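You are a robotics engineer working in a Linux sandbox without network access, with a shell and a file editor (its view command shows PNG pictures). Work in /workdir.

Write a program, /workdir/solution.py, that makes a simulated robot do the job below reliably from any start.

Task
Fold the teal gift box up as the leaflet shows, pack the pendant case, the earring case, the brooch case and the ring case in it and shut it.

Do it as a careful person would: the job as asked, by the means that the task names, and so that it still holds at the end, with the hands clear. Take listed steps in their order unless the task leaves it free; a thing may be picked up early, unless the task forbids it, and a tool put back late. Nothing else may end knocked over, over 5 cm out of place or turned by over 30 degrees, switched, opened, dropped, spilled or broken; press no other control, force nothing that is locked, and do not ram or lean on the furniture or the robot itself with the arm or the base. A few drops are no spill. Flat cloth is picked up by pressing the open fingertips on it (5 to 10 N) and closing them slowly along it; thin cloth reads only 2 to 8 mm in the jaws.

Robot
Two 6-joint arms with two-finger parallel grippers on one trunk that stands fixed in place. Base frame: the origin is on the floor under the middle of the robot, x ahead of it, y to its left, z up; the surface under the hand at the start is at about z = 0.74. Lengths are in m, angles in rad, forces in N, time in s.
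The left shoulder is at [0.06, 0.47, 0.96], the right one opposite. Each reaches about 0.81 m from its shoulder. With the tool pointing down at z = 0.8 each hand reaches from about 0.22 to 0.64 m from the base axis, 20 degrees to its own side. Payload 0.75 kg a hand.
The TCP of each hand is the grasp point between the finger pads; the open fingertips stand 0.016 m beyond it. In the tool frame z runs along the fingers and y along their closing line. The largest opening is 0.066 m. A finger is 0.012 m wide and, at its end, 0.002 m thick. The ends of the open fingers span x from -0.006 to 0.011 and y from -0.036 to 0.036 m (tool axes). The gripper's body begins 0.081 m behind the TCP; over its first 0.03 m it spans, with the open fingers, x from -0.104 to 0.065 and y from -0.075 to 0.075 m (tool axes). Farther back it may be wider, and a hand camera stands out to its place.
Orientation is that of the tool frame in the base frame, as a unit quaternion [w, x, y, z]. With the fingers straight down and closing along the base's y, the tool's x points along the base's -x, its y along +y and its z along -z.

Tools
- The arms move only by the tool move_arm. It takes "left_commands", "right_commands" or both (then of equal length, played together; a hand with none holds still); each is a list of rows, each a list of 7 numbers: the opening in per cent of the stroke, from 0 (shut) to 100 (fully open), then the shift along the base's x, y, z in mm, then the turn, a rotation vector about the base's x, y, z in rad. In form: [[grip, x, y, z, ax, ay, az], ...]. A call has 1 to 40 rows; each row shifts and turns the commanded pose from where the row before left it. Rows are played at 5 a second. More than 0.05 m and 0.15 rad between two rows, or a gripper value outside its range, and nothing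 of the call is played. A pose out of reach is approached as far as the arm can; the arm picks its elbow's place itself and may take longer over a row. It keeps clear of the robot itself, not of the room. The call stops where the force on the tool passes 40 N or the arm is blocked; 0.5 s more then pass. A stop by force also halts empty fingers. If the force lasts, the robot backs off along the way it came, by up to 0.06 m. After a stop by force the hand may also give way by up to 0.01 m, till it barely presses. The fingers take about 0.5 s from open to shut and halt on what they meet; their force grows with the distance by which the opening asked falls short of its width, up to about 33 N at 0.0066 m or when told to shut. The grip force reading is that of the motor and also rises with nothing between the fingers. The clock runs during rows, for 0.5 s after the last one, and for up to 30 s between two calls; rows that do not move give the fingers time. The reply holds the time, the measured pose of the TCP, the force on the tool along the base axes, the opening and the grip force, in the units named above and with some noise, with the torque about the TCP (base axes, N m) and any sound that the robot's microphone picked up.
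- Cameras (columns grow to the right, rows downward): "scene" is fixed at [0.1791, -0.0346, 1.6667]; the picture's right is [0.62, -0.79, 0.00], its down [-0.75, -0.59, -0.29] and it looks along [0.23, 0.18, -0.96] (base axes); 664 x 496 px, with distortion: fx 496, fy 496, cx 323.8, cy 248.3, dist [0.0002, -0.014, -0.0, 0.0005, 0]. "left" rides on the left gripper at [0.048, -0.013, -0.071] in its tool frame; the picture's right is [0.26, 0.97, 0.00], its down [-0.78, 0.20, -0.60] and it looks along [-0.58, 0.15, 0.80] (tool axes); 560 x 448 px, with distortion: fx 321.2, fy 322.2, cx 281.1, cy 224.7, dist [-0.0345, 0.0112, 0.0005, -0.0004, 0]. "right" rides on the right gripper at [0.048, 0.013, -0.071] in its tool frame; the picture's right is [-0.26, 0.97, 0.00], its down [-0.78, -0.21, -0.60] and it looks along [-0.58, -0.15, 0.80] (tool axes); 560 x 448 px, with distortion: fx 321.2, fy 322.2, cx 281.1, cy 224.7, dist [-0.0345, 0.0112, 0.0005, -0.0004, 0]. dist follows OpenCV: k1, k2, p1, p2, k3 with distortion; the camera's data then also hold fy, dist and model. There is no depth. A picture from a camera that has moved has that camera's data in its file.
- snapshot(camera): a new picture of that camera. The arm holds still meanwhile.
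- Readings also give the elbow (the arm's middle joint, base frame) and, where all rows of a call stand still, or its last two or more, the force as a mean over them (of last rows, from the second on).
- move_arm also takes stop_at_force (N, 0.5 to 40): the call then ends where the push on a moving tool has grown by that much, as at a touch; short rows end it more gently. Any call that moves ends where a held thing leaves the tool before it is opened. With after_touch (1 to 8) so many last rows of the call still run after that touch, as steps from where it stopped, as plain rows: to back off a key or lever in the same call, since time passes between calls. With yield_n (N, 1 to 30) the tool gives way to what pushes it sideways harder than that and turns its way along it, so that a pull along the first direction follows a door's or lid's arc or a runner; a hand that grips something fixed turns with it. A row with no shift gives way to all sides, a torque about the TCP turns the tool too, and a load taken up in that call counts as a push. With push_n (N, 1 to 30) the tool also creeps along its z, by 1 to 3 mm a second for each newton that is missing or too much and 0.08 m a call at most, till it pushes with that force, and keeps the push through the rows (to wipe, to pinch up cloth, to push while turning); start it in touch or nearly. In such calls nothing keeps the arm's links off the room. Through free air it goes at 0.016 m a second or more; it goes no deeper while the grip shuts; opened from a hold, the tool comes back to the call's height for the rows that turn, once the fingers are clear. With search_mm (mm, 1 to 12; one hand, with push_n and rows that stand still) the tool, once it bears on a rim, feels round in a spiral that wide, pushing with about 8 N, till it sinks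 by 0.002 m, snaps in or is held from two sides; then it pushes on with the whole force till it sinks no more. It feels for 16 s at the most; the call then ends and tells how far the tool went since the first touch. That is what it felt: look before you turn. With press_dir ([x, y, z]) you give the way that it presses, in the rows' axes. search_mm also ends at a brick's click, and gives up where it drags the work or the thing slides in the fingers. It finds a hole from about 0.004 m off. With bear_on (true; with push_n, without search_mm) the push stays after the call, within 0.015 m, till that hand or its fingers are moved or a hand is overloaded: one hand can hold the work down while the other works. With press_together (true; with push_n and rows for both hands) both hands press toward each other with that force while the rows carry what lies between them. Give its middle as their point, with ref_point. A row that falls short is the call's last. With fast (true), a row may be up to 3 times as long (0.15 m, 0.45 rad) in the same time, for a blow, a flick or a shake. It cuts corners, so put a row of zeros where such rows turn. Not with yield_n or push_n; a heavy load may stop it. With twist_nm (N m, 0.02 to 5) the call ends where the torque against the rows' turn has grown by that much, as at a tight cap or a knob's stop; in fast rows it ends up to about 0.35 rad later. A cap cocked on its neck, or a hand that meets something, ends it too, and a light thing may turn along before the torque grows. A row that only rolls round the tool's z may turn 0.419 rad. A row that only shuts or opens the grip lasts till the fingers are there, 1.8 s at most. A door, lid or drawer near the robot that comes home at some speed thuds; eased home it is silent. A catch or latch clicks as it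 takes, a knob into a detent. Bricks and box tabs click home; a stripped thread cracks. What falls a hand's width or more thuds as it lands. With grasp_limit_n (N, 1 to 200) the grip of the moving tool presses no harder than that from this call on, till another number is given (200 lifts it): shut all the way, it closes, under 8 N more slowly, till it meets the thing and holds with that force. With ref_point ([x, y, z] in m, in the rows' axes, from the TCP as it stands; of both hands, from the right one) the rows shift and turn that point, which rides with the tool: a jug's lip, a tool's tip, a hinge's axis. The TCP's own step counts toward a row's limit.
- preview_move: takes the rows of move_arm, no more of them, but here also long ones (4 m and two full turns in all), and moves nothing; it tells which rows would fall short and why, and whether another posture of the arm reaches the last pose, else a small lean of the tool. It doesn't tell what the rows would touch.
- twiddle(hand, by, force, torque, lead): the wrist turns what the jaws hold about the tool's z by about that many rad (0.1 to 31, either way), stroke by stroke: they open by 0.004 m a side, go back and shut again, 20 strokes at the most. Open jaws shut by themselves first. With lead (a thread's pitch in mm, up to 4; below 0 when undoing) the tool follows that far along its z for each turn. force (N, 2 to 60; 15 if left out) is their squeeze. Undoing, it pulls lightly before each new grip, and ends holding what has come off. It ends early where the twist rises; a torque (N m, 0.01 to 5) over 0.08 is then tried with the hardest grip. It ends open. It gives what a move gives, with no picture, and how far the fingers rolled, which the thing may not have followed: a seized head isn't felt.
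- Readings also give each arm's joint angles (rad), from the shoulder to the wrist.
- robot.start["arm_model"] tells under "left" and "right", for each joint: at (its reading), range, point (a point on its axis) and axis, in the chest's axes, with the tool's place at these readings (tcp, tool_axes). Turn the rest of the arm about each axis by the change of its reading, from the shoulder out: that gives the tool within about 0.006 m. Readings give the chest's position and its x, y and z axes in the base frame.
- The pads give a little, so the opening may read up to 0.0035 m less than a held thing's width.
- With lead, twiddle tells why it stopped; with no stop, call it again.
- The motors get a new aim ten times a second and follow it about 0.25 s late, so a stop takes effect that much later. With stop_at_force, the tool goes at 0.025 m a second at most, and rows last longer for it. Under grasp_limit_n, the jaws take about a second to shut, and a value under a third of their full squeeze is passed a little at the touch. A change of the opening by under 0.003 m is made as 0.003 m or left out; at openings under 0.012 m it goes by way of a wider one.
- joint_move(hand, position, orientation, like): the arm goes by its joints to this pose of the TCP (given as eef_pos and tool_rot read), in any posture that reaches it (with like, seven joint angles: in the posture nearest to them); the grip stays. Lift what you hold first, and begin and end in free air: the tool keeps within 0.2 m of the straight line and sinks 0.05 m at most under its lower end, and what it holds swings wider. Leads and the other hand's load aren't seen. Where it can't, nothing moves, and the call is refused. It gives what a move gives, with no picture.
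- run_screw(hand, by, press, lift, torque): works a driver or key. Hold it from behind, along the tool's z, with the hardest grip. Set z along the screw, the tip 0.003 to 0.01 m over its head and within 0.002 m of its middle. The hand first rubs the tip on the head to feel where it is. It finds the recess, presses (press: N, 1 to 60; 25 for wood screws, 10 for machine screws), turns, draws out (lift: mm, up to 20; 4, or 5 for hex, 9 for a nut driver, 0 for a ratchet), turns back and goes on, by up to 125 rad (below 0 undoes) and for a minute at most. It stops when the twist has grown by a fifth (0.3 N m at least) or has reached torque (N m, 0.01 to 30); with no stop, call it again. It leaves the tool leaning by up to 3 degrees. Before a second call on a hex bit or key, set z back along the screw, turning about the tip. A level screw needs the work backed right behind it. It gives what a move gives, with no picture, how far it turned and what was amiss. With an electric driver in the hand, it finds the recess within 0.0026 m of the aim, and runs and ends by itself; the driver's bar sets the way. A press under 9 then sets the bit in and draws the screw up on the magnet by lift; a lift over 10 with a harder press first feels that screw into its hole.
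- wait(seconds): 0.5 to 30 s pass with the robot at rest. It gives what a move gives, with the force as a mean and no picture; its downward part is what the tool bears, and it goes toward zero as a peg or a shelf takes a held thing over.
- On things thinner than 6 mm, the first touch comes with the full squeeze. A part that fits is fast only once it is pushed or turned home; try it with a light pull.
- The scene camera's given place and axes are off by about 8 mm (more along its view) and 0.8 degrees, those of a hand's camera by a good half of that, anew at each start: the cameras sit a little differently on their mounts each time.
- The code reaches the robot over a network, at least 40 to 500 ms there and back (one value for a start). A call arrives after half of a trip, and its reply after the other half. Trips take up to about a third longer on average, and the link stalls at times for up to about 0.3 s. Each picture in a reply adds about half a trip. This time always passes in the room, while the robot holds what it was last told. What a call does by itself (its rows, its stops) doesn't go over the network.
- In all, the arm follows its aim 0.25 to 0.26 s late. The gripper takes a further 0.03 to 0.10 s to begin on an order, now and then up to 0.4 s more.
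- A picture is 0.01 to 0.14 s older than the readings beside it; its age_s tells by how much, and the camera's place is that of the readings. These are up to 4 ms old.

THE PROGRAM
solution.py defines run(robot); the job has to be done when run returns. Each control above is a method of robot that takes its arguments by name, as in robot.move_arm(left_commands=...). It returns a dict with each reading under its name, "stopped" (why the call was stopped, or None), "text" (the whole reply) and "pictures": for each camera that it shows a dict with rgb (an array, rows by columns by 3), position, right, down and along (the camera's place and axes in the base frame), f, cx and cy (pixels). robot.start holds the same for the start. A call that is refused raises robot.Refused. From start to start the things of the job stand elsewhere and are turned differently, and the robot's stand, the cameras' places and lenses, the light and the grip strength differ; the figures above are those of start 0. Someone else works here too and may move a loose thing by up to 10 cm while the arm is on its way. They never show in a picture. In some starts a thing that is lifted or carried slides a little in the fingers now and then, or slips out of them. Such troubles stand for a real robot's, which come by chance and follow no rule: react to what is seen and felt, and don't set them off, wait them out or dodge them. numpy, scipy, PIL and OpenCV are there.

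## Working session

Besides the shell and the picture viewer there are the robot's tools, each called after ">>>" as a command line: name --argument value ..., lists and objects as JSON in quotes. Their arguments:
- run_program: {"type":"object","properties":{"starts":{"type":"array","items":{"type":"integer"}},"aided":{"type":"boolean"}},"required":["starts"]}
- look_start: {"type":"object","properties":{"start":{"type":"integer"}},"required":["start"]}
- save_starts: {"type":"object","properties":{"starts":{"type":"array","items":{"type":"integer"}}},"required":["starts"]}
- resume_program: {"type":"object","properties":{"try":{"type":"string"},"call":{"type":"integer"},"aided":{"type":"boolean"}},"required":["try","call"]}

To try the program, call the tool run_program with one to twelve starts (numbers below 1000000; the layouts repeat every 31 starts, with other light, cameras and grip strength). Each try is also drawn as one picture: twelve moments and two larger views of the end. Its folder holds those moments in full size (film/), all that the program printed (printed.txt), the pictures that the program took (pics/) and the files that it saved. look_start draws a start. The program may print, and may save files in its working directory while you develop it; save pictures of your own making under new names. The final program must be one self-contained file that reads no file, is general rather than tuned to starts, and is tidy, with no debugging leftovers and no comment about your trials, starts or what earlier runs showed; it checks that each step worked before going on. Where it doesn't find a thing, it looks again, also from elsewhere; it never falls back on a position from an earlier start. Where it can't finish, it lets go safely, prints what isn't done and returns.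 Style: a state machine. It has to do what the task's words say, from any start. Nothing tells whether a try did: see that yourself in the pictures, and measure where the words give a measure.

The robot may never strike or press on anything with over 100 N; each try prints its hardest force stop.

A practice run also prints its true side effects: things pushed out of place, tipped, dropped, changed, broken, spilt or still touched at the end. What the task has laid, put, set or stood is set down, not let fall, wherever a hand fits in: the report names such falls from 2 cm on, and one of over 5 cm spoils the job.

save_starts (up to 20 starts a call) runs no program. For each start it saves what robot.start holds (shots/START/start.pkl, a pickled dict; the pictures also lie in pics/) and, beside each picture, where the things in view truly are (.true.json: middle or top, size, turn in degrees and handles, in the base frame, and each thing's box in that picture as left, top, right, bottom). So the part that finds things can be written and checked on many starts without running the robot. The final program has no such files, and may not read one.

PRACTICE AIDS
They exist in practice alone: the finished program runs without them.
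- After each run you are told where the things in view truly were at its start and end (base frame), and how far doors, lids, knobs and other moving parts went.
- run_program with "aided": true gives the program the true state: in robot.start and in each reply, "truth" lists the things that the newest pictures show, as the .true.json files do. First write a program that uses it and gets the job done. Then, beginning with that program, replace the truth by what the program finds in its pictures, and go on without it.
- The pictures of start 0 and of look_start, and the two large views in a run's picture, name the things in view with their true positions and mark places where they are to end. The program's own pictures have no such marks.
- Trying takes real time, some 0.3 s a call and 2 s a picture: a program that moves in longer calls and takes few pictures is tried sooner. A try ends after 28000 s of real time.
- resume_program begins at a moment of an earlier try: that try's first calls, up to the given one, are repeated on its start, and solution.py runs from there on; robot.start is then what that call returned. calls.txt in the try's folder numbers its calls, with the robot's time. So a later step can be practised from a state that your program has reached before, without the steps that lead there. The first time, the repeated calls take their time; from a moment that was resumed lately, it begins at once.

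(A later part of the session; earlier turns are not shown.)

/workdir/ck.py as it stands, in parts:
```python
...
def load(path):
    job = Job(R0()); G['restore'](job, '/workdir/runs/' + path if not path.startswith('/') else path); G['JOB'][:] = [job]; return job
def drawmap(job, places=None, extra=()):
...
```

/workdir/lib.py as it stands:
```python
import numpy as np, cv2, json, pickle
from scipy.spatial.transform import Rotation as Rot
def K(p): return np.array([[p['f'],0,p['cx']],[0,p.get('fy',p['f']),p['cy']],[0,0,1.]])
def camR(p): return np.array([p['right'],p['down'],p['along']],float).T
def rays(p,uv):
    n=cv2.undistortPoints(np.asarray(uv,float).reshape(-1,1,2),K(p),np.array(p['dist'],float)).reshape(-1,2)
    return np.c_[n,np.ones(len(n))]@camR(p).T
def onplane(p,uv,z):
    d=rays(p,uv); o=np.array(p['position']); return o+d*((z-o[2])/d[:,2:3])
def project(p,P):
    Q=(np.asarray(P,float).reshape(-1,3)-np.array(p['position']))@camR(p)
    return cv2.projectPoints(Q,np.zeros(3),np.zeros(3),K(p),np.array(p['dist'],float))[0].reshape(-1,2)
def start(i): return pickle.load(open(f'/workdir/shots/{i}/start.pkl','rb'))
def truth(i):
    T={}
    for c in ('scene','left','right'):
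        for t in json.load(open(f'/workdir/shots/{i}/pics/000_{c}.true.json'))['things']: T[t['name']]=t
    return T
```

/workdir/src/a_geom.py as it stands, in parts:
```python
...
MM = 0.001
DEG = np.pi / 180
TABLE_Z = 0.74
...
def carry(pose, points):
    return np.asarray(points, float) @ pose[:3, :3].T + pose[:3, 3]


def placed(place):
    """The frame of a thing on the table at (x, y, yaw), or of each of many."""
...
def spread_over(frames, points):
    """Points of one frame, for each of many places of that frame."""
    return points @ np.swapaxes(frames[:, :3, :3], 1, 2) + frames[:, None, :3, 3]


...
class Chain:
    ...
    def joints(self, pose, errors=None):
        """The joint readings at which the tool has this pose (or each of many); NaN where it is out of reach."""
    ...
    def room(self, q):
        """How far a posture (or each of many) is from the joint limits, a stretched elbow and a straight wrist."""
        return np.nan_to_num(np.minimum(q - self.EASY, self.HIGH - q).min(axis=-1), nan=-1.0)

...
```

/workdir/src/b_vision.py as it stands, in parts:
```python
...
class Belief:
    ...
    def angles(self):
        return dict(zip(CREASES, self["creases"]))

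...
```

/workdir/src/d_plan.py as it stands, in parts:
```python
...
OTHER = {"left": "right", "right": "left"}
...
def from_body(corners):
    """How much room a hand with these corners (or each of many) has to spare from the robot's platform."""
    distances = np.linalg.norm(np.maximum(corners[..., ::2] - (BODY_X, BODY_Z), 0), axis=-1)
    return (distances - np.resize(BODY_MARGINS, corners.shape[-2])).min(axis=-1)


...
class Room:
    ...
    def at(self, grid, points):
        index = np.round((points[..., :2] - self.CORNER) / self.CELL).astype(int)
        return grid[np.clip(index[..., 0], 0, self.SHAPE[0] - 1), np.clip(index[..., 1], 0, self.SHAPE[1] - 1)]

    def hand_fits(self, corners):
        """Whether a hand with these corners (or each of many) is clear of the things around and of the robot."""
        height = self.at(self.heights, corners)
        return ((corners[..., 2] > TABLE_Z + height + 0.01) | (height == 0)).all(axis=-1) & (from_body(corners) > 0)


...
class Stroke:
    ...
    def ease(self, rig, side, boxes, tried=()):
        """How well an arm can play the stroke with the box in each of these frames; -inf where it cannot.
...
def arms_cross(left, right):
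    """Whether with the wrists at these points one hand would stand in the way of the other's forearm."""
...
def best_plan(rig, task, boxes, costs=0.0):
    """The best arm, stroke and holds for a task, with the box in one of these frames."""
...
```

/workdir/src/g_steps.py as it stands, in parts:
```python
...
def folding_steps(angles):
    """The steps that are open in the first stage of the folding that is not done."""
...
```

```bash
cd /workdir; sed -n 150,470p src/b_vision.py
```

```text
            q = picture.joints[side]
            pose = self.tool(side, q) @ inverse(self.chains[side].pose(q)) @ pose
        return pose @ frame(turn(error[3:] + jitter[3:]), error[:3] + jitter[:3])

    def _twists(self, pose_of, names):
        """How a pose moves with each of these parts: rows of (shift at the origin, turn)."""
        twists, base = np.zeros((len(self.mean), 6)), inverse(pose_of())
        for i in np.concatenate([self.part[name] for name in names]):
            self.mean[i] += 1e-6
            step = (pose_of() @ base - np.eye(4)) / 1e-6
            self.mean[i] -= 1e-6
            twists[i] = (*step[:3, 3], step[2, 1], step[0, 2], step[1, 0])
        return twists

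    def hidden(self, picture, pose, margin, cases=True):
        """The pixels that the hands, the arms, the platform and the packed cases may cover."""
        mask, hulls = np.zeros((picture.height, picture.width), np.uint8), [PLATFORM]
        hulls += [points[ConvexHull(points).vertices]
                  for name, at in self.packed.items() if cases for points in [case_points(name, self.box() @ at)]]
        for side, q in picture.joints.items():
            tool, _, points = self.chains[side].links(q, self[side])
            hulls += [carry(tool, finger_hull(s, picture.openings[side])) for s in (1, -1)]
            hulls += [carry(tool, block(-30, 38, -30, 30, -10, 30))] * (side == self.loaded)
            if side != picture.camera:
                cube = block(-35, 35, -35, 35, -35, 35)
                hulls += [carry(tool, part) for part in PALM]
                hulls += [np.r_[points[i] + cube, points[i + 1] + cube] for i in (1, 2)]
        for hull in hulls:
            dense = hull[:, None, None] + np.linspace(0, 1, 9)[:, None] * (hull - hull[:, None])[:, :, None]
            pixels, depth = picture.pixels(pose, dense.reshape(-1, 3))
            pixels = pixels[(depth > 0.012) & (abs(pixels) < 9000).all(axis=1)]
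            if len(pixels) > 2:
                cv2.fillConvexPoly(mask, cv2.convexHull(pixels.astype(np.int32)), 1)
        return cv2.dilate(mask, np.ones((2 * margin + 1,) * 2, np.uint8)) > 0

    def box_edges(self, picture, hidden, panels=PANELS):
        """These panels' borders of teal that should show in a picture, and how they move with the estimate."""
        pose, frames = self.camera(picture), self.frames()
        solids = [s for s in SOLIDS if s.teal[0] or not self.locked]       # the latched wall covers the slots
        points = np.concatenate([carry(frames[s.panel], s.points) for s in solids])
        tangents = np.concatenate([s.tangents @ frames[s.panel][:3, :3].T for s in solids])
        owners = np.concatenate([[s.panel] * len(s.points) for s in solids])
        pixels, depth = picture.pixels(pose, points)
        keep = np.flatnonzero((depth > 0.02) & picture.inside(pixels) & ~picture.at(hidden, pixels)
                              & np.isin(owners, list(panels)))
        points, owners, pixels, depth = points[keep], owners[keep], pixels[keep], depth[keep]
        along = picture.pixels(pose, points + MM * tangents[keep])[0] - pixels + 1e-9
        across = unit(along[:, ::-1] * (1, -1))
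        (near, behind), (far, ahead) = (cast(frames, pose[:3, 3], picture.rays(pose, pixels + s * across))
                                        for s in (-0.3, 0.3))
        nearest = np.minimum(near, far)
        keep = (behind != ahead) & (abs(nearest - depth) < 2.5 * MM)
        across[ahead] *= -1
        points, owners, pixels, across = points[keep], owners[keep], pixels[keep], across[keep]
        slopes = picture.slopes(pose, points, across)
        screws = np.c_[slopes, np.cross(points, slopes)]
        moving = ["jitter", picture.camera + " camera"] + [picture.camera] * (picture.camera != "scene")
        twists = self._twists(self.box, ["place", "lift"]) - self._twists(lambda: self.camera(picture), moving)
        jacobian = screws @ twists.T
        for name in CREASES:
            hinge = frames[name]
            axis, pivot = hinge[:3, :3] @ PANELS[name].axis, carry(hinge, PANELS[name].pivot)
            borne = np.isin(owners, borne_by([name]))
            jacobian[:, self.part[name][0]] = borne * (screws @ np.r_[np.cross(pivot, axis), axis])
        return pixels, across, jacobian

    def tip_edges(self, picture):
        """The outline of the camera's own fingertips, in the form that box_edges gives."""
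        side, pose = picture.camera, self.camera(picture)
        tool = self.tool(side, picture.joints[side])
        rows = []
        for s in (1, -1):
            flip, root = np.array([1, s, 1]), s * picture.openings[side] / 2 * EY
            for start, way, length, inward in self.TIP_LINES:
                for step in np.linspace(0, length, 8):
                    point = root + (start + step * unit(way)) * flip * MM
                    rows.append([point, point + unit(way) * flip * MM, point + np.array(inward) * flip * MM])
        points = carry(tool, rows)
        pixels, ahead, within = (picture.pixels(pose, points[:, i])[0] for i in range(3))
        across = unit((ahead - pixels)[:, ::-1] * (1, -1))
        across *= np.sign(((within - pixels) * across).sum(axis=1))[:, None]
        slopes = picture.slopes(pose, points[:, 0], across)
        twists = self._twists(lambda: self.camera(picture), [side + " camera"])
        return pixels, across, -np.c_[slopes, np.cross(points[:, 0], slopes)] @ twists.T

    def _fit(self, picture, image, edges, least, noise, nudge=0.0):
        """Pull the estimate onto the picture's edges. Returns the miss of each edge point, in pixels."""
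        prior, known = self.mean.copy(), np.linalg.inv(self.cov)
        doubt, information, self.mean = self.cov, known, prior + nudge
        for i in range(8):
            pixels, across, jacobian = edges()
            if len(pixels) < 8:
                self.mean = prior
                return np.full(len(pixels), np.inf)
            sway = np.sqrt(np.einsum("ij,jk,ik->i", jacobian, self.cov, jacobian)) * 0.6 ** i
            sway = np.maximum(sway, np.sqrt(np.einsum("ij,jk,ik->i", jacobian, doubt, jacobian)))
            reach = np.clip(2.5 * sway + 2, 2.5, 35)
            offset, found = picture.falling_edges(image, pixels, across, reach, least)
            step = np.zeros(len(prior))
            for softness in (0.6, 0.4, 0.25, 0.2):
                miss = (offset - jacobian @ step) / np.maximum(softness * reach, 0.6)
                weight = found / (1 + miss ** 2) ** 1.5 / (noise * np.maximum(1, reach / 6)) ** 2
                information = known + jacobian.T @ (jacobian * weight[:, None])
                step = np.linalg.solve(information, jacobian.T @ (weight * offset) + known @ (prior - self.mean))
            self.mean = self.mean + step
            doubt = np.linalg.inv(information)
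        self.cov = (doubt + doubt.T) / 2
        return np.where(found, abs(offset - jacobian @ step), np.inf)

    def fit_tips(self, picture):
        """Learn from the fingertips how the hand's camera sits. Returns whether they showed."""
        self.guess("jitter", 0, self.JITTER)
        light = picture.rgb.max(axis=2)
        finger = np.percentile(light[picture.height // 2:], 20)
        light = 40 * np.log(np.minimum(light, 2.5 * finger + 25) + 10)
        before, nudge = self.state(), np.zeros(len(self.mean))
        for across, along in product((0, -5, 5), (0, 7, -7, 14, -14)):
            nudge[self.part[picture.camera + " camera"][:3]] = across * MM, 0, along * MM
            if np.mean(self._fit(picture, light, lambda: self.tip_edges(picture), 4, 1.0, nudge) < 1.2) > 0.82:
                return True
            self.restore(before)
        return False

    def agreement(self, picture, panels):
        """How many edge points of these panels show in a picture where they are expected, and of how many."""
        pose = self.camera(picture)
        pixels, across, _ = self.box_edges(picture, self.hidden(picture, pose, 7), panels)
        if not len(pixels):
            return 0, 0
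        allowed = 1 + 0.5 * MM * picture.focal[0] / gap(pose, self.box())[0]
        offset, found = picture.falling_edges(picture.teal, pixels, across, np.full(len(pixels), allowed + 1),
                                              0.12 * picture.level)
        return (found & (abs(offset) < allowed)).sum(), len(pixels)

    def fit_box(self, picture, without=()):
        """Learn from the box's edges, those of some panels left out; a picture that disagrees teaches nothing."""
        before, panels = self.state(), [name for name in PANELS if name not in without]
        self.guess("jitter", 0, self.JITTER)
        hidden = self.hidden(picture, self.camera(picture), 7)
        self._fit(picture, picture.teal, lambda: self.box_edges(picture, hidden, panels), 0.12 * picture.level, 0.9)
        pose, frames = self.camera(picture), self.frames()
        pixels = np.argwhere(~hidden[::8, ::8])[:, ::-1] * 8.0
        depth, teal = cast(frames, pose[:3, 3], picture.rays(pose, pixels))
        teal &= depth < cast(frames, pose[:3, 3], picture.rays(pose, pixels), [s for s in SOLIDS if s.panel in without])[0]
        good, count = self.agreement(picture, panels)
        covered = picture.at(picture.is_teal, pixels[teal]).sum() / max(teal.sum(), 1)
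        if good >= max(20, 0.6 * count) and covered > 0.77:
            return True
        self.restore(before)
        return False

    def scan(self, picture, creases):
        """The angles of some creases that best explain a picture.

        Each comes with its leads over any angle far from it and over the believed one, as shares of the panel's size
        in the picture.
        """
        pose, box, angles = self.camera(picture), self.box(), self.angles()
        moving = [s for s in SOLIDS if s.panel in borne_by(with_top(dict.fromkeys(creases, 0.0)))]
        ranges = [np.arange(0, self.FARTHEST.get(name, 135) + 1, 3) * DEG for name in creases]
        believed = tuple(np.clip(angles[name], 0, fine[-1]) for name, fine in zip(creases, ranges))
        grid = [believed, *product(*(fine[:34:(1, 2, 6)[len(creases) - 1]] for fine in ranges))]
        grid += [tuple(LATCHED[name] * DEG for name in creases)] if {"front", "inner"} == set(creases) else []
        grid += [tuple(map(SPRUNG.get, creases, believed))] if is_down(angles) else []

        def frames(state):
            return panel_frames(box, {**angles, **with_top(dict(zip(creases, state)))})

        swept = [carry(frames(state)[s.panel], s.vertices) for state in grid + [ranges[0][-1:]] for s in moving]
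        pixels = np.clip(picture.pixels(pose, np.concatenate(swept))[0], -4000, 4000)
        region = cv2.fillConvexPoly(np.zeros(picture.teal.shape, np.uint8), cv2.convexHull(pixels.astype(np.int32)), 1)
        pixels = np.argwhere((cv2.dilate(region, np.ones((9, 9), np.uint8)) > 0) & ~self.hidden(picture, pose, 7))[:, ::-1]
        stride = max(1.0, len(pixels) / 8000)
        pixels = pixels[np.random.default_rng(0).permutation(len(pixels))[:8000]]
        rays, evidence = picture.rays(pose, pixels), stride * picture.at(picture.evidence, pixels)
        behind, teal_behind = cast(self.frames(), pose[:3, 3], rays, [s for s in SOLIDS if s not in moving])

        def score(state):
            depth, teal = cast(frames(state), pose[:3, 3], rays, moving)
            return evidence @ np.where(depth < behind, teal, teal_behind)

        tried = {state: score(state) for state in grid}
        for i in list(range(len(creases))) * 2:
            best = max(tried, key=tried.get)
            tried.update({state: score(state) for angle in ranges[i]
                          for state in [(*best[:i], angle, *best[i + 1:])] if state not in tried})
        states, scores, readings = np.array(list(tried)), np.array(list(tried.values())), {}
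        best = states[scores.argmax()]
        for name, angle, before, values in zip(creases, best, believed, states.T):
            solid = next(s for s in moving if s.panel == name)
            depth = picture.pixels(pose, carry(frames(best)[name], solid.vertices))[1].mean()
            size = ConvexHull(solid.corners).volume * picture.focal.prod() / depth ** 2
            rivals = abs(values - angle) > 13 * DEG, abs(values - before) < 7 * DEG
            readings[name] = angle, *((scores.max() - scores[rival].max()) / size for rival in rivals)
        return readings

    def outline_score(self, looks, place, angles):
        """How well the blank's silhouette covers the teal of some pictures and nothing else."""
        frames = panel_frames(placed(place), angles)
        corners = np.concatenate([carry(frames[s.panel], s.vertices[len(s.corners):]) for s in SOLIDS])
        score = 0.0
        for picture, pose, evidence in looks:
            pixels = np.clip(picture.pixels(pose, corners)[0], -4000, 4000) * (16 / self.COARSE) - 7
            mask = np.zeros(evidence.shape, np.uint8)
            for polygon in np.split(pixels.astype(np.int32), OUTLINE_ENDS):
                cv2.fillConvexPoly(mask, polygon, 1, shift=4)
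            score += cv2.mean(evidence, mask)[0] * cv2.countNonZero(mask)
        return score

    def search(self, pictures, reach, creases=()):
        """Find a box that is too far from the estimate for its edges to be told apart."""
        looks = []
        for picture in pictures:
            pose = self.camera(picture)
            evidence = np.where(picture.is_teal, 1.0, -1.0) * ~self.hidden(picture, pose, 4)
            looks.append((picture, pose, cv2.resize(evidence, None, fx=1 / self.COARSE, fy=1 / self.COARSE,
                                                    interpolation=cv2.INTER_AREA)))

        def score(state):
            return self.outline_score(looks, state[:3], {**self.angles(), **dict(zip(creases, state[3:]))})

        now = np.r_[self["place"], [self.angle(name) for name in creases]]
        steps = np.r_[0.025, 0.025, 15 * DEG, [20 * DEG] * len(creases)]
        counts = np.round(np.array([reach[0], reach[0], reach[1]]) / steps[:3]).astype(int)
        grid = [now + steps * np.r_[cell, np.zeros(len(creases))] for cell in product(*(range(-n, n + 1) for n in counts))]
        ends = []
        for state in sorted(grid, key=score)[-3:]:
            best = score(state)
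            for size in (1, 0.5, 0.25, 0.12):
                for _ in range(8):
                    value, trial = max(((score(state + move), tuple(state + move))
                                        for move in np.r_[np.diag(steps), -np.diag(steps)] * size))
                    if value <= best:
                        break
                    best, state = value, np.array(trial)
            ends.append((best, tuple(state)))
        state = max(ends)[1]
        self.guess("place", state[:3], [0.006, 0.006, 0.04])
        for name, angle in zip(creases, state[3:]):
            self.guess(name, angle, 6 * DEG)


def find_blank(belief, pictures):
    """The flat blank's place (x, y, yaw) from the teal in some pictures."""
    cell = 5 * MM
    xs, ys = np.meshgrid(np.arange(-0.1, 0.95, cell), np.arange(-0.5, 0.8, cell))
    ground = np.c_[xs.ravel(), ys.ravel(), np.full(xs.size, TABLE_Z + CARD)]
    votes, looks = np.zeros(xs.size), np.zeros(xs.size)
    for picture in pictures:
        pose = belief.camera(picture)
        pixels, depth = picture.pixels(pose, ground)
        teal = picture.at(picture.is_teal, pixels)
        dark = picture.at(picture.rgb.max(axis=2), pixels) < 0.45 * np.percentile(picture.rgb.max(axis=2), 75)
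        seen = (depth > 0.05) & picture.inside(pixels) & (teal | ~dark)
        seen &= ~picture.at(belief.hidden(picture, pose, 4), pixels)
        votes += seen * np.where(teal, 1.0, -1.0)
        looks += seen
    evidence = (votes / np.maximum(looks, 1)).reshape(xs.shape).astype(np.float32)
    half, best = 58, (-np.inf, None)
    for yaw in np.arange(0, 360, 3) * DEG:
        shape = np.zeros((2 * half + 1,) * 2, np.uint8)
        for solid in SOLIDS:
            corners = solid.corners @ turn(yaw * EZ)[:2, :2].T / cell + half
            cv2.fillConvexPoly(shape, np.round(corners * 16).astype(np.int32), 1, shift=4)
        template = 2.0 * shape - cv2.dilate(shape, np.ones((5, 5), np.uint8))
        match = cv2.matchTemplate(evidence, template.astype(np.float32), cv2.TM_CCORR) / abs(template).sum()
        row, column = np.unravel_index(match.argmax(), match.shape)
        if match[row, column] > best[0]:
            best = match[row, column], np.array([xs[0, column + half], ys[row + half, 0], wrap(yaw)])
    return best[1]


def case_colour(picture, name):
    """Where a picture has a case's colour, and a measure in which the case stands out from all around by one or more."""
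    red, green, blue = np.moveaxis(np.log(picture.rgb + 4), 2, 0)
    light, warm, cool = green - np.percentile(green, 70), red - green, blue - green
    grey = (abs(warm) < 0.3) & (abs(cool + 0.08) < 0.25)
    return {"pendant case": (grey & (light < -0.45), (2.5 * np.minimum(warm + 0.1, 0) - green) / 0.6),
            "earring case": ((warm > 0.17) & (warm < 0.6) & (cool > -0.05), (warm + cool) / 0.4),
            "brooch case": (grey & (light > -0.2), np.minimum(red, blue) / 0.2),
            "ring case": ((warm > 0.6) & (cool > -0.4), warm / 0.7)}[name]


def find_case(belief, picture, name, near, reach):
    """The place (x, y, yaw) of a case within reach of a point, and how well its outline shows there (0 to 1)."""
    pose, half = belief.camera(picture), CASES[name]
    hidden = belief.hidden(picture, pose, 4, cases=False)
    others = [(belief.box() @ at)[:2, 3] for other, at in belief.packed.items() if other != name]
    coloured, measure = case_colour(picture, name)
    coloured &= ~hidden
    normals = np.repeat([EX, -EX, EY, -EY], 6, axis=0)
    outline = (normals + np.tile(np.linspace(-0.8, 0.8, 6), 4)[:, None] * np.cross(EZ, normals)) * (*half, 0)

    def pixels(points):
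        spots, depth = picture.pixels(pose, points.reshape(-1, 3))
        return spots.reshape(*points.shape[:-1], 2), (picture.inside(spots) & (depth > 0.03)).reshape(points.shape[:-1])

    def scores(places, band):
        frames = placed(places)
        inner, outer = (spread_over(frames, outline + s * band * normals + CASE_TOP * EZ) for s in (-1, 1))
        facing = ((outer - inner) * (pose[:3, 3] - outer)).sum(axis=2) > 0
        outer[facing, 2] -= CASE_TOP - CASE_FOOT
        (inner, shown), (outer, _) = pixels(inner), pixels(outer)
        contrast = np.clip(picture.at(measure, inner) - picture.at(measure, outer), -0.3, 1)
        clear = shown & picture.at(coloured, inner) & ~picture.at(hidden, outer) & ~(
            picture.at(coloured, outer) & (contrast < 0.3))
        return (contrast * clear).mean(axis=1)

    steps = np.arange(-reach, reach, 3 * MM)
    spots = np.array(list(product(steps + near[0], steps + near[1], [TABLE_Z + CASE_TOP])))
    spots = spots[(cdist(spots[:, :2], np.reshape(others, (-1, 2))) > 0.025).all(axis=1)]
    ring, shown = pixels(spots[:, None] + np.array([radial(angle) for angle in np.arange(8) * np.pi / 4]) * 13 * MM)
    spots = spots[(shown & picture.at(coloured, ring)).sum(axis=1) >= 5]
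    if not len(spots):
        return None, 0.0
    trials = [np.c_[spots[:, :2], np.full(len(spots), yaw)] for yaw in np.arange(0, 180, 12) * DEG]
    score, place = max((values.max(), tuple(places[values.argmax()]))
                       for places in trials for values in [scores(places, 3.5 * MM)])
    places = place + np.array(list(product(range(-4, 5), repeat=3))) * (MM, MM, 2.5 * DEG)
    values = scores(places, 1.5 * MM) + scores(places, 3 * MM)
    return np.average(places, axis=0, weights=np.exp(20 * (values - values.max()))), score
```

```bash
cd /workdir; cat dev.py; cat ck.py; grep -n "" runs/088_start81/log.txt | sed -n '/^1[5-9][0-9]:/,$p' | cut -c1-200 | tail -n 90 | head -75
```

```text
# ======================================================= dev harness
import pickle, os, time, traceback
np.set_printoptions(precision=1, suppress=True, linewidth=220)
RESUME = None; THEN = None; STOP = None; SPLIT = (); PICS = True
def say(*a):
    open('log.txt', 'a').write(' '.join(str(x) for x in a) + '\n')
SHORT = {'left side': 'Ls', 'right side': 'Rs', 'left front ear': 'LF', 'right front ear': 'RF', 'left back ear': 'LB', 'right back ear': 'RB',
         'front': 'fr', 'top': 'top', 'inner': 'in', 'back': 'bk', 'lid': 'lid', 'left wing': 'Lw', 'right wing': 'Rw', 'flap': 'flap'}
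THEIRS = {'front': 'front wall', 'top': 'wall top', 'inner': 'inner wall', 'back': 'back wall', 'flap': 'lid flap', 'left wing': 'left lid wing', 'right wing': 'right lid wing'}
class Recorder:
    def __init__(s, robot):
        s.r = robot; s.start = robot.start; s.Refused = robot.Refused; s.n = 0; s.calls = []; s.truth = {}; s.fresh = set(); s.note(robot.start); s.last = robot.start
    def note(s, r):
        if r.get('truth'):
            t = r['truth']; t = t['things'] if isinstance(t, dict) else t
            s.fresh = {x['name'] for x in t}
            for x in t: s.truth[x['name']] = x
    def __getattr__(s, name):
        f = getattr(s.r, name)
        def call(**kw):
            s.n += 1
            r = f(**kw); s.note(r)
            if 'clock' in r: s.last = r
            ex = [l for l in r['text'].split('\n') if not l.startswith(('stops so far', 'clock', 'left_', 'right_', 'chest', 'left joints', 'right joints'))]
            if name != 'snapshot' and (r.get('stopped') or ex): say('   !', s.n, name, (r.get('stopped') or '')[:70] or ex)
            s.calls.append((s.n, name, kw, {k: v for k, v in r.items() if k not in ('pictures', 'text')}))
            return r
        return call
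JOB = []
def tang(k):
    R = JOB[0].rig.robot; n = 'teal gift box ' + THEIRS.get(k, k); t = R.truth.get(n)
    return '%.0f%s' % (t['now'], '' if n in R.fresh else '?') if t else '-'
def focus():
    P = JOB[0].plan
    if not P or not P.task.creases: return []
    c = P.task.creases
    return ['front', 'top', 'inner', 'left side', 'right side', 'left front ear', 'right front ear'] if 'inner' in c else ['back', 'lid', 'flap', 'left wing', 'right wing'] if 'lid' in c else c
def tstate():
    R = JOB[0].rig.robot; b = R.truth.get('teal gift box')
    return ('T %.0f %.0f %.0f y%.0f t%s ' % (*np.array(b['centre']) * 1000, b['yaw'], b['tilt']) if b else '') + ' '.join('%s %s' % (SHORT[k], tang(k)) for k in focus()) if b else ''
def st(rig, side, tag=''):
    h = rig.hands[side]; inv = inverse(rig.belief.box())
    p = carry(inv @ rig.pose(side), TIP) * 1000; a = carry(inv @ rig.aim(side), TIP) * 1000
    say('%3d   %s %s' % (rig.robot.n, tag, side[0]), p.round().astype(int), 'miss', p - a, 'F', (inv[:3, :3] @ h.force).round().astype(int), 'w %.1f' % (h.width * 1000), '|', tstate())
def overlay(B, p, name):
    im = np.ascontiguousarray(p.rgb[..., ::-1].clip(0, 255).astype(np.uint8))
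    px, ac, _ = B.box_edges(p, B.hidden(p, B.camera(p), 7))
    if len(px):
        off, ok = p.falling_edges(p.teal, px, ac, np.full(len(px), 2.5), 4)
        for u, o, k in zip(px, off, ok): cv2.circle(im, tuple(np.round(u * 16).astype(int)), 14, (0, 255, 255) if k and abs(o) < 1.3 else (0, 0, 255), -1, shift=4)
    cv2.imwrite(name + '.jpg', im)
SCANS = []
Belief.quality = 0, 0
_agreement = Belief.agreement
def agreement(self, p, panels):
    r = _agreement(self, p, panels)
    if len(panels) == len(PANELS): self.quality = r
    return r
Belief.agreement = agreement
_scan = Belief.scan
def scan(self, p, c):
    r = _scan(self, p, c); SCANS.append(' '.join('%s %.0f(%.0f,%.0f)' % (SHORT[k], a / DEG, 100 * l, 100 * m) for k, (a, l, m) in r.items())); return r
Belief.scan = scan
_take_in = take_in
def take_in(B, p, creases=(), **k):
    SCANS.clear(); r = _take_in(B, p, creases, **k); R = JOB[0].rig.robot
    if PICS: overlay(B, p, 'o%03d' % R.n)
    off = [(SHORT[k], round(B.angle(k) / DEG), tang(k)) for k in SHORT if tang(k) != '-' and tang(k)[-1] != '?' and abs(float(tang(k)) - B.angle(k) / DEG) > 6]
    say('%3d  look' % R.n, p.camera[0], 'ok' if r is not None else 'FAIL', '%d/%d' % B.quality, 'B %.0f %.0f y%.1f' % tuple(B['place'] * (1000, 1000, 1 / DEG)), ' '.join('%s %.0f' % (SHORT[k], B.angle(k) / DEG) for k in creases), SCANS or '', '|', tstate(), 'OFF %s' % off if off else ''); return r
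_find_case = find_case
def find_case(B, p, name, near, reach):
    pl, sc = _find_case(B, p, name, near, reach); R = JOB[0].rig.robot; t = R.truth.get(name)
    say('%3d  case' % R.n, p.camera[0], name[:4], '%.2f' % sc, None if pl is None else pl * (1000, 1000, 1 / DEG), t and (t['centre'], t['yaw'], t['tilt'])); return pl, sc
def splitting(f, tag):
    def g(rig, side, keys, *a, **k):
        keys = list(keys); P = JOB[0].plan; n = 2 if P and any(s in P.task.name for s in SPLIT) else 999
        for i in range(0, len(keys), n):
            try: f(rig, side, keys[i:i + n], *a, **k)
            finally:
                A = keys[i:i + n][-1].angles
                st(rig, side, tag + (' ' + str([round(A[c] / DEG) for c in (ROLL if 'inner' in P.task.creases else P.task.creases)]) if A and P else ''))
    return g
follow = splitting(follow, 'f'); follow_held = splitting(follow_held, 'h')
_grip = Rig.grip
def grip(rig, side, *a, **k):
    r = _grip(rig, side, *a, **k); st(rig, side, 'grip %s' % k.get('grasp_limit_n', '')); return r
Rig.grip = grip
_bear = Rig.bear
def bear(rig, side, f):
    n = rig.robot.n; _bear(rig, side, f)
    if rig.robot.n > n: st(rig, side, 'bear %s' % f)
Rig.bear = bear
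_both = Rig.move_both
def move_both(rig, w, speed):
    r = _both(rig, w, speed); st(rig, list(w)[0], 'both'); return r
Rig.move_both = move_both
_plan_any = plan_any
def plan_any(rig, makers, content):
    t = time.process_time(); P, way = _plan_any(rig, makers, content)
    num = lambda m: [round(float(a), 3) for a in m.args if isinstance(a, (int, float))]
    say('%3d PLAN %.0fs' % (rig.robot.n, time.process_time() - t), P.task.name, P.side, '%.2f' % P.score, num(P.stroke.make), [(np.round(h.poses[0][:3, 3] * 1000).astype(int).tolist(), num(h.make)) for h in P.holds], len(way) or '', way[-1] * (1000, 1000, 1 / DEG) if way else ''); return P, way
def checkpoint(job):
    rig = job.rig; B = rig.belief
    pickle.dump(dict(n=rig.robot.n, mean=B.mean, cov=B.cov, packed=B.packed, hands={s: {k: v for k, v in vars(h).items() if k != 'chain'} for s, h in rig.hands.items()}, truth=rig.robot.truth, bare=np.packbits(rig.room.bare), edge=rig.room.edge, cases=rig.room.cases, hauls=job.hauls), open('ck_%d.pkl' % rig.robot.n, 'wb'))
def restore(job, path):
    rig = job.rig; c = pickle.load(open(path, 'rb')); rig.robot.n = c['n']; B = rig.belief; B.mean, B.cov, B.packed = c['mean'], c['cov'], c['packed']
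    for s, h in rig.hands.items(): vars(h).update(c['hands'][s])
    rig.robot.truth = {**c['truth'], **rig.robot.truth}; rig.room.bare = np.unpackbits(c['bare'])[:len(rig.room.bare)] > 0; rig.room.cases = c['cases']; rig.room.edge = c.get('edge', 0.19); rig.room.measure(); job.hauls = c['hauls']; job.calibrated = True
    if B.angle('top') + B.angle('inner') > 160 * DEG: B.lock_front()
class Halt(Exception): pass
class DevJob(Job):
    def find(self):
        if RESUME and not self.calibrated: restore(self, RESUME); return (lambda: THEN(self)) if THEN else self.choose
        return Job.find(self)
    def choose(self):
        checkpoint(self); say('%3d == choose edge=%.0f t=%.0f cpu=%.0f wall=%s' % (self.rig.robot.n, self.rig.room.edge * 1000, self.rig.robot.last.get('clock', 0), time.process_time(), time.strftime('%H:%M:%S'))); return Job.choose(self)
    def perform(self):
        if STOP and STOP(self): raise Halt(self.plan.task.name)
        return Job.perform(self)
    def recover(self):
        say('%3d TROUBLE' % self.rig.robot.n, self.troubles[-1]); return Job.recover(self)
    def give_up(self):
        say('%3d GIVE UP' % self.rig.robot.n, self.troubles[-1]); return Job.give_up(self)
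def run(robot):
    job = DevJob(Recorder(robot)); JOB[:] = [job]
    try: job.run()
    except Halt as e: say('halt before', e)
    except Exception: say(traceback.format_exc()); print(traceback.format_exc()[-600:])
    say('END', job.rig.robot.n, dict((k, v) for k, v in job.tries.items() if v > 1), job.troubles, ' '.join('%s %s' % (v, tang(k)) for k, v in SHORT.items()))
    pickle.dump(job.rig.robot.calls, open('calls.pkl', 'wb'))
import sys, pickle, numpy as np, cv2, time
G={}; exec(compile(open('/workdir/solution.py').read(),'solution.py','exec'), G); globals().update(G)
import lib
class R0:
    def __init__(s): s.start = lib.start(0); s.n = 0; s.truth = {}; s.Refused = RuntimeError
def load(path):
    job = Job(R0()); G['restore'](job, '/workdir/runs/' + path if not path.startswith('/') else path); G['JOB'][:] = [job]; return job
def drawmap(job, places=None, extra=()):
    rig = job.rig; room = rig.room; k = 3
    im = np.full(room.SHAPE + (3,), 255, np.uint8); im[~room.bare.reshape(room.SHAPE)] = 200
    im[room.distances < 0] = (120, 120, 120); im[room.heights > 0.1] //= 2
    im = cv2.resize(im, None, fx=k, fy=k, interpolation=cv2.INTER_NEAREST)
    def px(p): q = (np.asarray(p)[..., :2] - room.CORNER) / room.CELL * k; return np.round(q[..., ::-1]).astype(np.int32)
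    def box(B, col):
        fr = panel_frames(B, rig.belief.angles())
        for s in SOLIDS: cv2.polylines(im, [px(carry(fr[s.panel], s.vertices[:len(s.corners)]))], True, col, 1)
    if places is not None:
        for b in places.boxes: cv2.circle(im, tuple(px(b[:3, 3]).tolist()), 2, (0, 160, 255), -1)
    box(rig.belief.box(), (128, 128, 0))
    for B in extra: box(B, (0, 0, 255))
    for n, p in room.cases.items(): cv2.circle(im, tuple(px(p).tolist()), 8, (0, 0, 200), 1)
    cv2.line(im, tuple(px(np.array([BODY_X, -1])).tolist()), tuple(px(np.array([BODY_X, 1])).tolist()), (255, 0, 0), 1)
    return im[::-1, ::-1][90:-60, 90:-270]
150:240 == choose edge=205 t=576 cpu=52 wall=07:48:33
151:240 PLAN 2s fold the left front ear in left 0.15 [2.653, 0.0, 1.0] [([61, -145, 16], [0.75, 4.189, 1.571])] 5 [426.9 244.9 -20.6]
152:242  look s FAIL 0/0 B 352 260 y-0.6   | T 355 260 742 y-1 t0 LF -6 
153:242 PLAN 2s fold the left front ear in left 0.15 [2.653, 0.0, 1.0] [([61, -145, 16], [0.75, 4.189, 1.571])] 5 [426.9 244.9 -20.6]
154:244  look l ok 52/53 B 351 258 y-0.5   | T 355 260 742 y-1 t0 LF -6 
155:246   f [-7] l [87 -1 22] miss [-1.8 -1.3  0.7] F [ 2 -1  2] w 35.8 | T 355 260 742 y-1 t0 LF -6
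156:247   grip 15 l [87  0 20] miss [-2.  -0.5 -1.4] F [ 1 -1  6] w 2.2 | T 354 260 741 y-1 t0 LF -6
157:249   grip 200 l [157 -42  23] miss [-2.3  1.   0.7] F [-1  1  0] w 30.1 | T 429 247 741 y-20 t0 LF -6
158:252  look l ok 105/130 B 426 244 y-20.1   | T 429 247 741 y-20 t0 LF -6 
159:252 == choose edge=205 t=605 cpu=57 wall=07:49:12
160:252 PLAN 2s fold the left front ear in left 0.19 [2.653, 0.0, 1.0] [([61, -145, 16], [0.75, 4.189, 1.571])] 1 [426.  259.4 -20.1]
161:254  look s FAIL 15/41 B 426 244 y-20.1   | T 429 247 741 y-20 t0 LF -6 
162:254 PLAN 2s fold the left front ear in left 0.19 [2.653, 0.0, 1.0] [([61, -145, 16], [0.75, 4.189, 1.571])] 1 [426.  259.4 -20.1]
163:256  look l ok 78/80 B 426 246 y-20.1   | T 429 247 741 y-20 t0 LF -6 
164:258   f [-7] l [-89   0  22] miss [-0.5 -0.4  1. ] F [1 0 2] w 34.9 | T 429 247 741 y-20 t0 LF -6
165:259   grip 15 l [-90   1  20] miss [-1.3  0.5 -1.2] F [-1  1  3] w 2.2 | T 424 249 742 y-20 t0 LF -6
166:261   grip 200 l [-94  13  23] miss [-0.3 -0.3  1.1] F [ 5 -2 -3] w 30.1 | T 426 261 742 y-20 t0 LF -6
167:264  look l ok 214/246 B 423 260 y-20.3   | T 426 261 742 y-20 t0 LF -6 
168:264 == choose edge=205 t=629 cpu=63 wall=07:49:51
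169:264 PLAN 2s fold the left front ear in left 0.17 [2.653, 0.0, 1.0] [([61, -145, 16], [0.75, 4.189, 1.571])] 3 [468.1 245.2 -30.3]
170:266  look s FAIL 15/41 B 423 260 y-20.3   | T 426 261 742 y-20 t0 LF -6 
171:266 PLAN 2s fold the left front ear in left 0.17 [2.653, 0.0, 1.0] [([61, -145, 16], [0.75, 4.189, 1.571])] 3 [468.1 245.2 -30.3]
172:268  look l ok 78/80 B 423 259 y-20.3   | T 426 261 742 y-20 t0 LF -6 
173:269   f [-7] l [-89  -3  22] miss [-0.3 -2.9  0.4] F [0 0 1] w 34.9 | T 426 261 742 y-20 t0 LF -6
174:270   grip 15 l [-91  -1  19] miss [-1.7 -1.3 -2.3] F [2 0 5] w 2.2 | T 421 262 741 y-21 t0 LF -6
175:272   grip 200 l [-41  17  21] miss [-0.8 -0.6 -0.8] F [-4  0  1] w 30.1 | T 467 249 742 y-30 t0 LF -6
176:275  look l ok 192/224 B 465 247 y-30.2   | T 467 249 742 y-30 t0 LF -6 
177:275 == choose edge=205 t=656 cpu=68 wall=07:50:33
178:275 PLAN 2s fold the left front ear in left 0.15 [2.653, 0.0, 1.0] [([66, -144, 16], [0.75, 4.712, 1.571])] 2 [465.4 277.4 -40.2]
179:277  look s FAIL 16/36 B 465 247 y-30.2   | T 467 249 742 y-30 t0 LF -6 
180:277 PLAN 2s fold the left front ear in left 0.15 [2.653, 0.0, 1.0] [([66, -144, 16], [0.75, 4.712, 1.571])] 2 [465.4 277.4 -40.2]
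181:279  look l ok 80/81 B 465 247 y-30.2   | T 467 249 742 y-30 t0 LF -6 
182:280   f [-7] l [-91  -2  21] miss [-2.3 -2.4 -0.1] F [0 0 2] w 34.9 | T 467 249 742 y-30 t0 LF -6
183:281   grip 15 l [-93  -3  19] miss [-3.6 -2.9 -2.7] F [ 2 -1  6] w 1.9 | T 461 253 742 y-30 t0 LF -6
184:283   grip 200 l [-104   40   21] miss [-2.1 -1.3 -0.7] F [ 2 -1 -3] w 30.1 | T 462 280 742 y-42 t0 LF -6
185:286  look l ok 197/222 B 460 278 y-42.1   | T 462 280 742 y-42 t0 LF -6 
186:286 == choose edge=205 t=682 cpu=73 wall=07:51:41
187:286 PLAN 2s fold the left front ear in left 0.18 [2.653, 0.0, 1.0] [([58, -144, 16], [0.75, 4.712, 4.712])] 2 [475.4 247.7 -42.1]
188:288  look s ok 30/38 B 512 233 y-107.2   | T 462 280 742 y-42 t0 LF -6 
189:288 PLAN 2s fold the left front ear in left 0.22 [2.653, 0.0, 1.0] [([64, -139, 21], [0.75, 5.236, 3.142])] 3 [467.  202.6 -77.2]
190:290  look l FAIL 1/77 B 512 233 y-107.2   | T 462 280 742 y-42 t0 LF -6 
191:292  look l FAIL 2/78 B 512 233 y-107.2   | T 462 280 742 y-42 t0 LF -6 
192:293  look s ok 30/38 B 512 232 y-107.0   | T 462 280 742 y-42 t0 LF -6 
193:295   f [-7] l [-87  -3  23] miss [ 2.1 -2.6  1.6] F [-1  0  2] w 34.9 | T 464 277 741 y-43 t0 LF -6
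194:296   grip 15 l [-87  -4  20] miss [ 2.3 -3.6 -1. ] F [-1 -1  0] w 0.0 | T 464 277 741 y-43 t0 LF -6
195:296 TROUBLE the fingers missed the wall
196:299   grip 200 l [-87  -4  20] miss [-0.6 -0.2 -0.1] F [-1  2 -1] w 25.9 | T 464 277 741 y-43 t0 LF -6
197:304  look s ok 27/35 B 512 232 y-106.9   | T 464 277 741 y-43 t0 LF -6 OFF [('RB', 86, '80')]
198:306  look l ok 239/239 B 463 275 y-42.5 LF -7 ['LF 0(22,0)', 'LF 0(27,0)', 'LF 0(0,0)'] | T 464 277 741 y-43 t0 LF -6 
199:308  look l ok 202/204 B 463 274 y-42.4 LF -7 ['LF 0(0,0)'] | T 464 277 741 y-43 t0 LF -6 
200:310  look s FAIL 6/17 B 463 274 y-42.4 LF -7 ['LF 0(0,0)', 'LF 0(0,0)', 'LF 0(0,0)'] | T 464 277 741 y-43 t0 LF -6 
201:310 == choose edge=205 t=726 cpu=81 wall=07:52:55
202:310 PLAN 2s fold the left front ear in left 0.19 [2.653, 0.0, 1.0] [([64, -139, 21], [0.75, 5.236, 3.142])] 3 [462.8 229.2 -72.4]
203:311  look s FAIL 7/16 B 463 274 y-42.4   | T 464 277 741 y-43 t0 LF -6 
204:311 PLAN 2s fold the left front ear in left 0.19 [2.653, 0.0, 1.0] [([64, -139, 21], [0.75, 5.236, 3.142])] 3 [462.8 229.2 -72.4]
205:311 TROUBLE the box cannot be brought into reach
206:316  look s FAIL 7/15 B 463 274 y-42.4   | T 464 277 741 y-43 t0 LF -6 
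207:318  look l ok 224/227 B 462 274 y-42.5 LF -6 ['LF 0(7,0)'] | T 464 277 741 y-43 t0 LF -6 
208:318 == choose edge=205 t=741 cpu=87 wall=07:53:23
209:318 PLAN 2s fold the left front ear in left 0.19 [2.653, 0.0, 1.0] [([64, -139, 21], [0.75, 5.236, 3.142])] 3 [461.9 229.3 -72.5]
210:320  look s FAIL 8/22 B 462 274 y-42.5   | T 464 277 741 y-43 t0 LF -6 
211:320 PLAN 2s fold the left front ear in left 0.19 [2.653, 0.0, 1.0] [([64, -139, 21], [0.75, 5.236, 3.142])] 3 [461.9 229.3 -72.5]
212:320 TROUBLE the box cannot be brought into reach
213:325  look s FAIL 8/22 B 462 274 y-42.5   | T 464 277 741 y-43 t0 LF -6 
214:327  look l ok 223/227 B 462 274 y-42.6 LF -6 ['LF 0(7,0)'] | T 464 277 741 y-43 t0 LF -6 
215:327 == choose edge=205 t=760 cpu=93 wall=07:53:55
216:327 PLAN 2s fold the left front ear in left 0.19 [2.653, 0.0, 1.0] [([64, -139, 21], [0.75, 5.236, 3.142])] 3 [461.9 229.  -72.6]
217:329  look s FAIL 10/25 B 462 274 y-42.6   | T 464 277 741 y-43 t0 LF -6 
218:329 PLAN 2s fold the left front ear in left 0.19 [2.653, 0.0, 1.0] [([64, -139, 21], [0.75, 5.236, 3.142])] 3 [461.9 229.  -72.6]
219:329 TROUBLE the box cannot be brought into reach
220:334  look s FAIL 14/29 B 462 274 y-42.6   | T 464 277 741 y-43 t0 LF -6 
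221:336  look l ok 223/227 B 462 274 y-42.6 LF -6 ['LF 0(7,0)'] | T 464 277 741 y-43 t0 LF -6 
222:336 == choose edge=205 t=778 cpu=99 wall=07:54:28
223:336 PLAN 2s fold the left front ear in left 0.19 [2.653, 0.0, 1.0] [([64, -139, 21], [0.75, 5.236, 3.142])] 3 [461.8 229.  -72.6]
224:338  look s FAIL 11/20 B 462 274 y-42.6   | T 464 277 741 y-43 t0 LF -6 
```

```bash
cd /workdir; cat > t89.py <<'EOF'
from ck import *
for f,tg in (('088_start81/ck_240.pkl',(426.9,244.9,-20.6)),('088_start81/ck_252.pkl',(426,259.4,-20.1)),('088_start81/ck_264.pkl',(468.1,245.2,-30.3)),('088_start81/ck_275.pkl',(465.4,277.4,-40.2))):
    job=load(f); rig=job.rig; ang=rig.belief.angles(); task=folding_steps(ang)[0]()
    box=placed(np.array([tg])*(MM,MM,DEG)); P=best_plan(rig,task,box)
    print(f,P.score,P.side)
    if P.stroke is None: continue
    for d in [(0,0,0),(3,0,0),(-3,0,0),(0,3,0),(0,-3,0),(0,0,2),(0,0,-2)]:
        b=placed((np.array([tg])+d)*(MM,MM,DEG)); out=[]
        for side,s in ((P.side,P.stroke),(OTHER[P.side],P.holds[0])):
            ch=rig.hands[side].chain; q=ch.joints(b[:,None]@s.poses)-rig.belief[side][:6]; c=spread_over(b,s.corners)
            out.append('%s room %.3f inl %.3f body %.3f fits %s ease %.2f'%(side[0],ch.room(q).min(),spread_over(b,s.low_tips)[...,0].min()-rig.room.edge,from_body(c)[0],rig.room.hand_fits(c)[0],s.ease(rig,side,b)[0]))
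        pair={P.side:carry(b[0],P.stroke.wrists),OTHER[P.side]:carry(b[0],P.holds[0].wrists)}
        print('  ',d,out,arms_cross(**pair).any())
EOF
timeout 250 python3 t89.py; grep -n -A14 "def room" src/a_geom.py
```

```text
088_start81/ck_240.pkl 0.236928152432404 left
   (0, 0, 0) ['l room 0.370 inl 0.115 body 0.027 fits True ease 0.37', 'r room 0.180 inl 0.234 body 0.111 fits True ease 0.04'] False
   (3, 0, 0) ['l room 0.374 inl 0.118 body 0.028 fits True ease 0.37', 'r room 0.175 inl 0.237 body 0.114 fits True ease 0.03'] False
   (-3, 0, 0) ['l room 0.366 inl 0.112 body 0.025 fits True ease 0.37', 'r room 0.185 inl 0.231 body 0.109 fits False ease -inf'] False
   (0, 3, 0) ['l room 0.366 inl 0.115 body 0.027 fits True ease 0.37', 'r room 0.171 inl 0.234 body 0.111 fits True ease 0.03'] False
   (0, -3, 0) ['l room 0.374 inl 0.115 body 0.027 fits True ease 0.37', 'r room 0.189 inl 0.234 body 0.111 fits False ease -inf'] False
   (0, 0, 2) ['l room 0.377 inl 0.118 body 0.030 fits True ease 0.38', 'r room 0.175 inl 0.239 body 0.119 fits False ease -inf'] False
   (0, 0, -2) ['l room 0.364 inl 0.113 body 0.024 fits True ease 0.36', 'r room 0.184 inl 0.228 body 0.104 fits False ease -inf'] False
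088_start81/ck_252.pkl 0.20702496308507543 left
   (0, 0, 0) ['l room 0.351 inl 0.115 body 0.027 fits True ease 0.35', 'r room 0.134 inl 0.234 body 0.112 fits True ease -0.01'] False
   (3, 0, 0) ['l room 0.355 inl 0.118 body 0.029 fits True ease 0.36', 'r room 0.128 inl 0.237 body 0.115 fits True ease -0.02'] False
   (-3, 0, 0) ['l room 0.347 inl 0.112 body 0.025 fits True ease 0.35', 'r room 0.140 inl 0.231 body 0.110 fits False ease -inf'] False
   (0, 3, 0) ['l room 0.348 inl 0.115 body 0.027 fits True ease 0.35', 'r room 0.123 inl 0.234 body 0.112 fits False ease -inf'] False
   (0, -3, 0) ['l room 0.355 inl 0.115 body 0.027 fits True ease 0.36', 'r room 0.144 inl 0.234 body 0.112 fits True ease 0.00'] False
   (0, 0, 2) ['l room 0.358 inl 0.117 body 0.030 fits True ease 0.36', 'r room 0.128 inl 0.239 body 0.120 fits False ease -inf'] False
   (0, 0, -2) ['l room 0.346 inl 0.113 body 0.024 fits True ease 0.35', 'r room 0.138 inl 0.229 body 0.105 fits False ease -inf'] False
088_start81/ck_264.pkl 0.22600756384943552 left
   (0, 0, 0) ['l room 0.410 inl 0.148 body 0.041 fits True ease 0.40', 'r room 0.108 inl 0.250 body 0.115 fits True ease -0.03'] False
   (3, 0, 0) ['l room 0.415 inl 0.151 body 0.043 fits True ease 0.40', 'r room 0.102 inl 0.253 body 0.118 fits True ease -0.04'] False
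   (-3, 0, 0) ['l room 0.405 inl 0.145 body 0.039 fits True ease 0.40', 'r room 0.114 inl 0.247 body 0.112 fits False ease -inf'] False
   (0, 3, 0) ['l room 0.407 inl 0.148 body 0.041 fits True ease 0.40', 'r room 0.097 inl 0.250 body 0.115 fits False ease -inf'] False
   (0, -3, 0) ['l room 0.413 inl 0.148 body 0.041 fits True ease 0.40', 'r room 0.119 inl 0.250 body 0.115 fits True ease -0.02'] False
   (0, 0, 2) ['l room 0.413 inl 0.150 body 0.043 fits True ease 0.40', 'r room 0.110 inl 0.255 body 0.122 fits False ease -inf'] False
   (0, 0, -2) ['l room 0.407 inl 0.147 body 0.038 fits True ease 0.40', 'r room 0.105 inl 0.245 body 0.108 fits False ease -inf'] False
088_start81/ck_275.pkl 0.18563910215345855 left
   (0, 0, 0) ['l room 0.337 inl 0.140 body 0.029 fits True ease 0.34', 'r room 0.101 inl 0.222 body 0.117 fits True ease -0.04'] False
   (3, 0, 0) ['l room 0.342 inl 0.143 body 0.031 fits True ease 0.34', 'r room 0.095 inl 0.225 body 0.120 fits True ease -0.05'] False
   (-3, 0, 0) ['l room 0.333 inl 0.137 body 0.028 fits True ease 0.33', 'r room 0.108 inl 0.219 body 0.114 fits True ease -0.04'] False
   (0, 3, 0) ['l room 0.334 inl 0.140 body 0.029 fits True ease 0.33', 'r room 0.090 inl 0.222 body 0.117 fits False ease -inf'] False
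   (0, -3, 0) ['l room 0.341 inl 0.140 body 0.029 fits True ease 0.34', 'r room 0.113 inl 0.222 body 0.117 fits True ease -0.03'] False
   (0, 0, 2) ['l room 0.343 inl 0.141 body 0.031 fits True ease 0.34', 'r room 0.098 inl 0.227 body 0.125 fits False ease -inf'] False
   (0, 0, -2) ['l room 0.332 inl 0.139 body 0.028 fits True ease 0.33', 'r room 0.102 inl 0.217 body 0.109 fits False ease -inf'] False
168:    def room(self, q):
169-        """How far a posture (or each of many) is from the joint limits, a stretched elbow and a straight wrist."""
170-        return np.nan_to_num(np.minimum(q - self.EASY, self.HIGH - q).min(axis=-1), nan=-1.0)
171-
172-    def allows(self, path, margin=0.03):
173-        """Whether the arm can pass through these postures, if only just."""
174-        return np.all((path > self.EASY - (0, 0, 0.13, 0, 0.13, 0) + margin) & (path < self.HIGH - margin))
175-
176-
177-STROKE = 0.066
178-TIP = np.array([4.0, 0.0, 16.0]) * MM      # the middle of the shut fingertips in the tool frame
179-
180-
181-def finger_hull(side, opening):
182-    """Corners of one finger in the tool frame; side is +1 or -1 along the closing line."""
```

```bash
cd /workdir; cat > t90.py <<'EOF'
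from ck import *
ims=[]
for f,tg in (('088_start81/ck_240.pkl',(426.9,244.9,-20.6)),('088_start81/ck_264.pkl',(468.1,245.2,-30.3))):
    job=load(f); rig=job.rig; ang=rig.belief.angles(); task=folding_steps(ang)[0]()
    box=placed(np.array([tg])*(MM,MM,DEG)); P=best_plan(rig,task,box)
    b=placed((np.array([tg])+(-3,0,0))*(MM,MM,DEG)); c=spread_over(b,P.holds[0].corners)[0]; h=rig.room.at(rig.room.heights,c)
    bad=(c[:,2]<=TABLE_Z+h+0.01)&(h>0); print(np.flatnonzero(bad),c[bad].round(3),h[bad])
    im=drawmap(job,extra=[box[0]]).copy(); ims.append(im)
im=np.hstack(ims); s=cv2.imread('/workdir/runs/088_start81/o242.jpg'); s=cv2.resize(s,None,fx=im.shape[0]/s.shape[0],fy=im.shape[0]/s.shape[0])
cv2.imwrite('m.png',np.hstack([im,s[:im.shape[0]]]))
EOF
timeout 250 python3 t90.py
```

```text
[1] [[ 0.4 -0.   0.8]] [0.]
[1] [[0.4 0.  0.8]] [0.]
```

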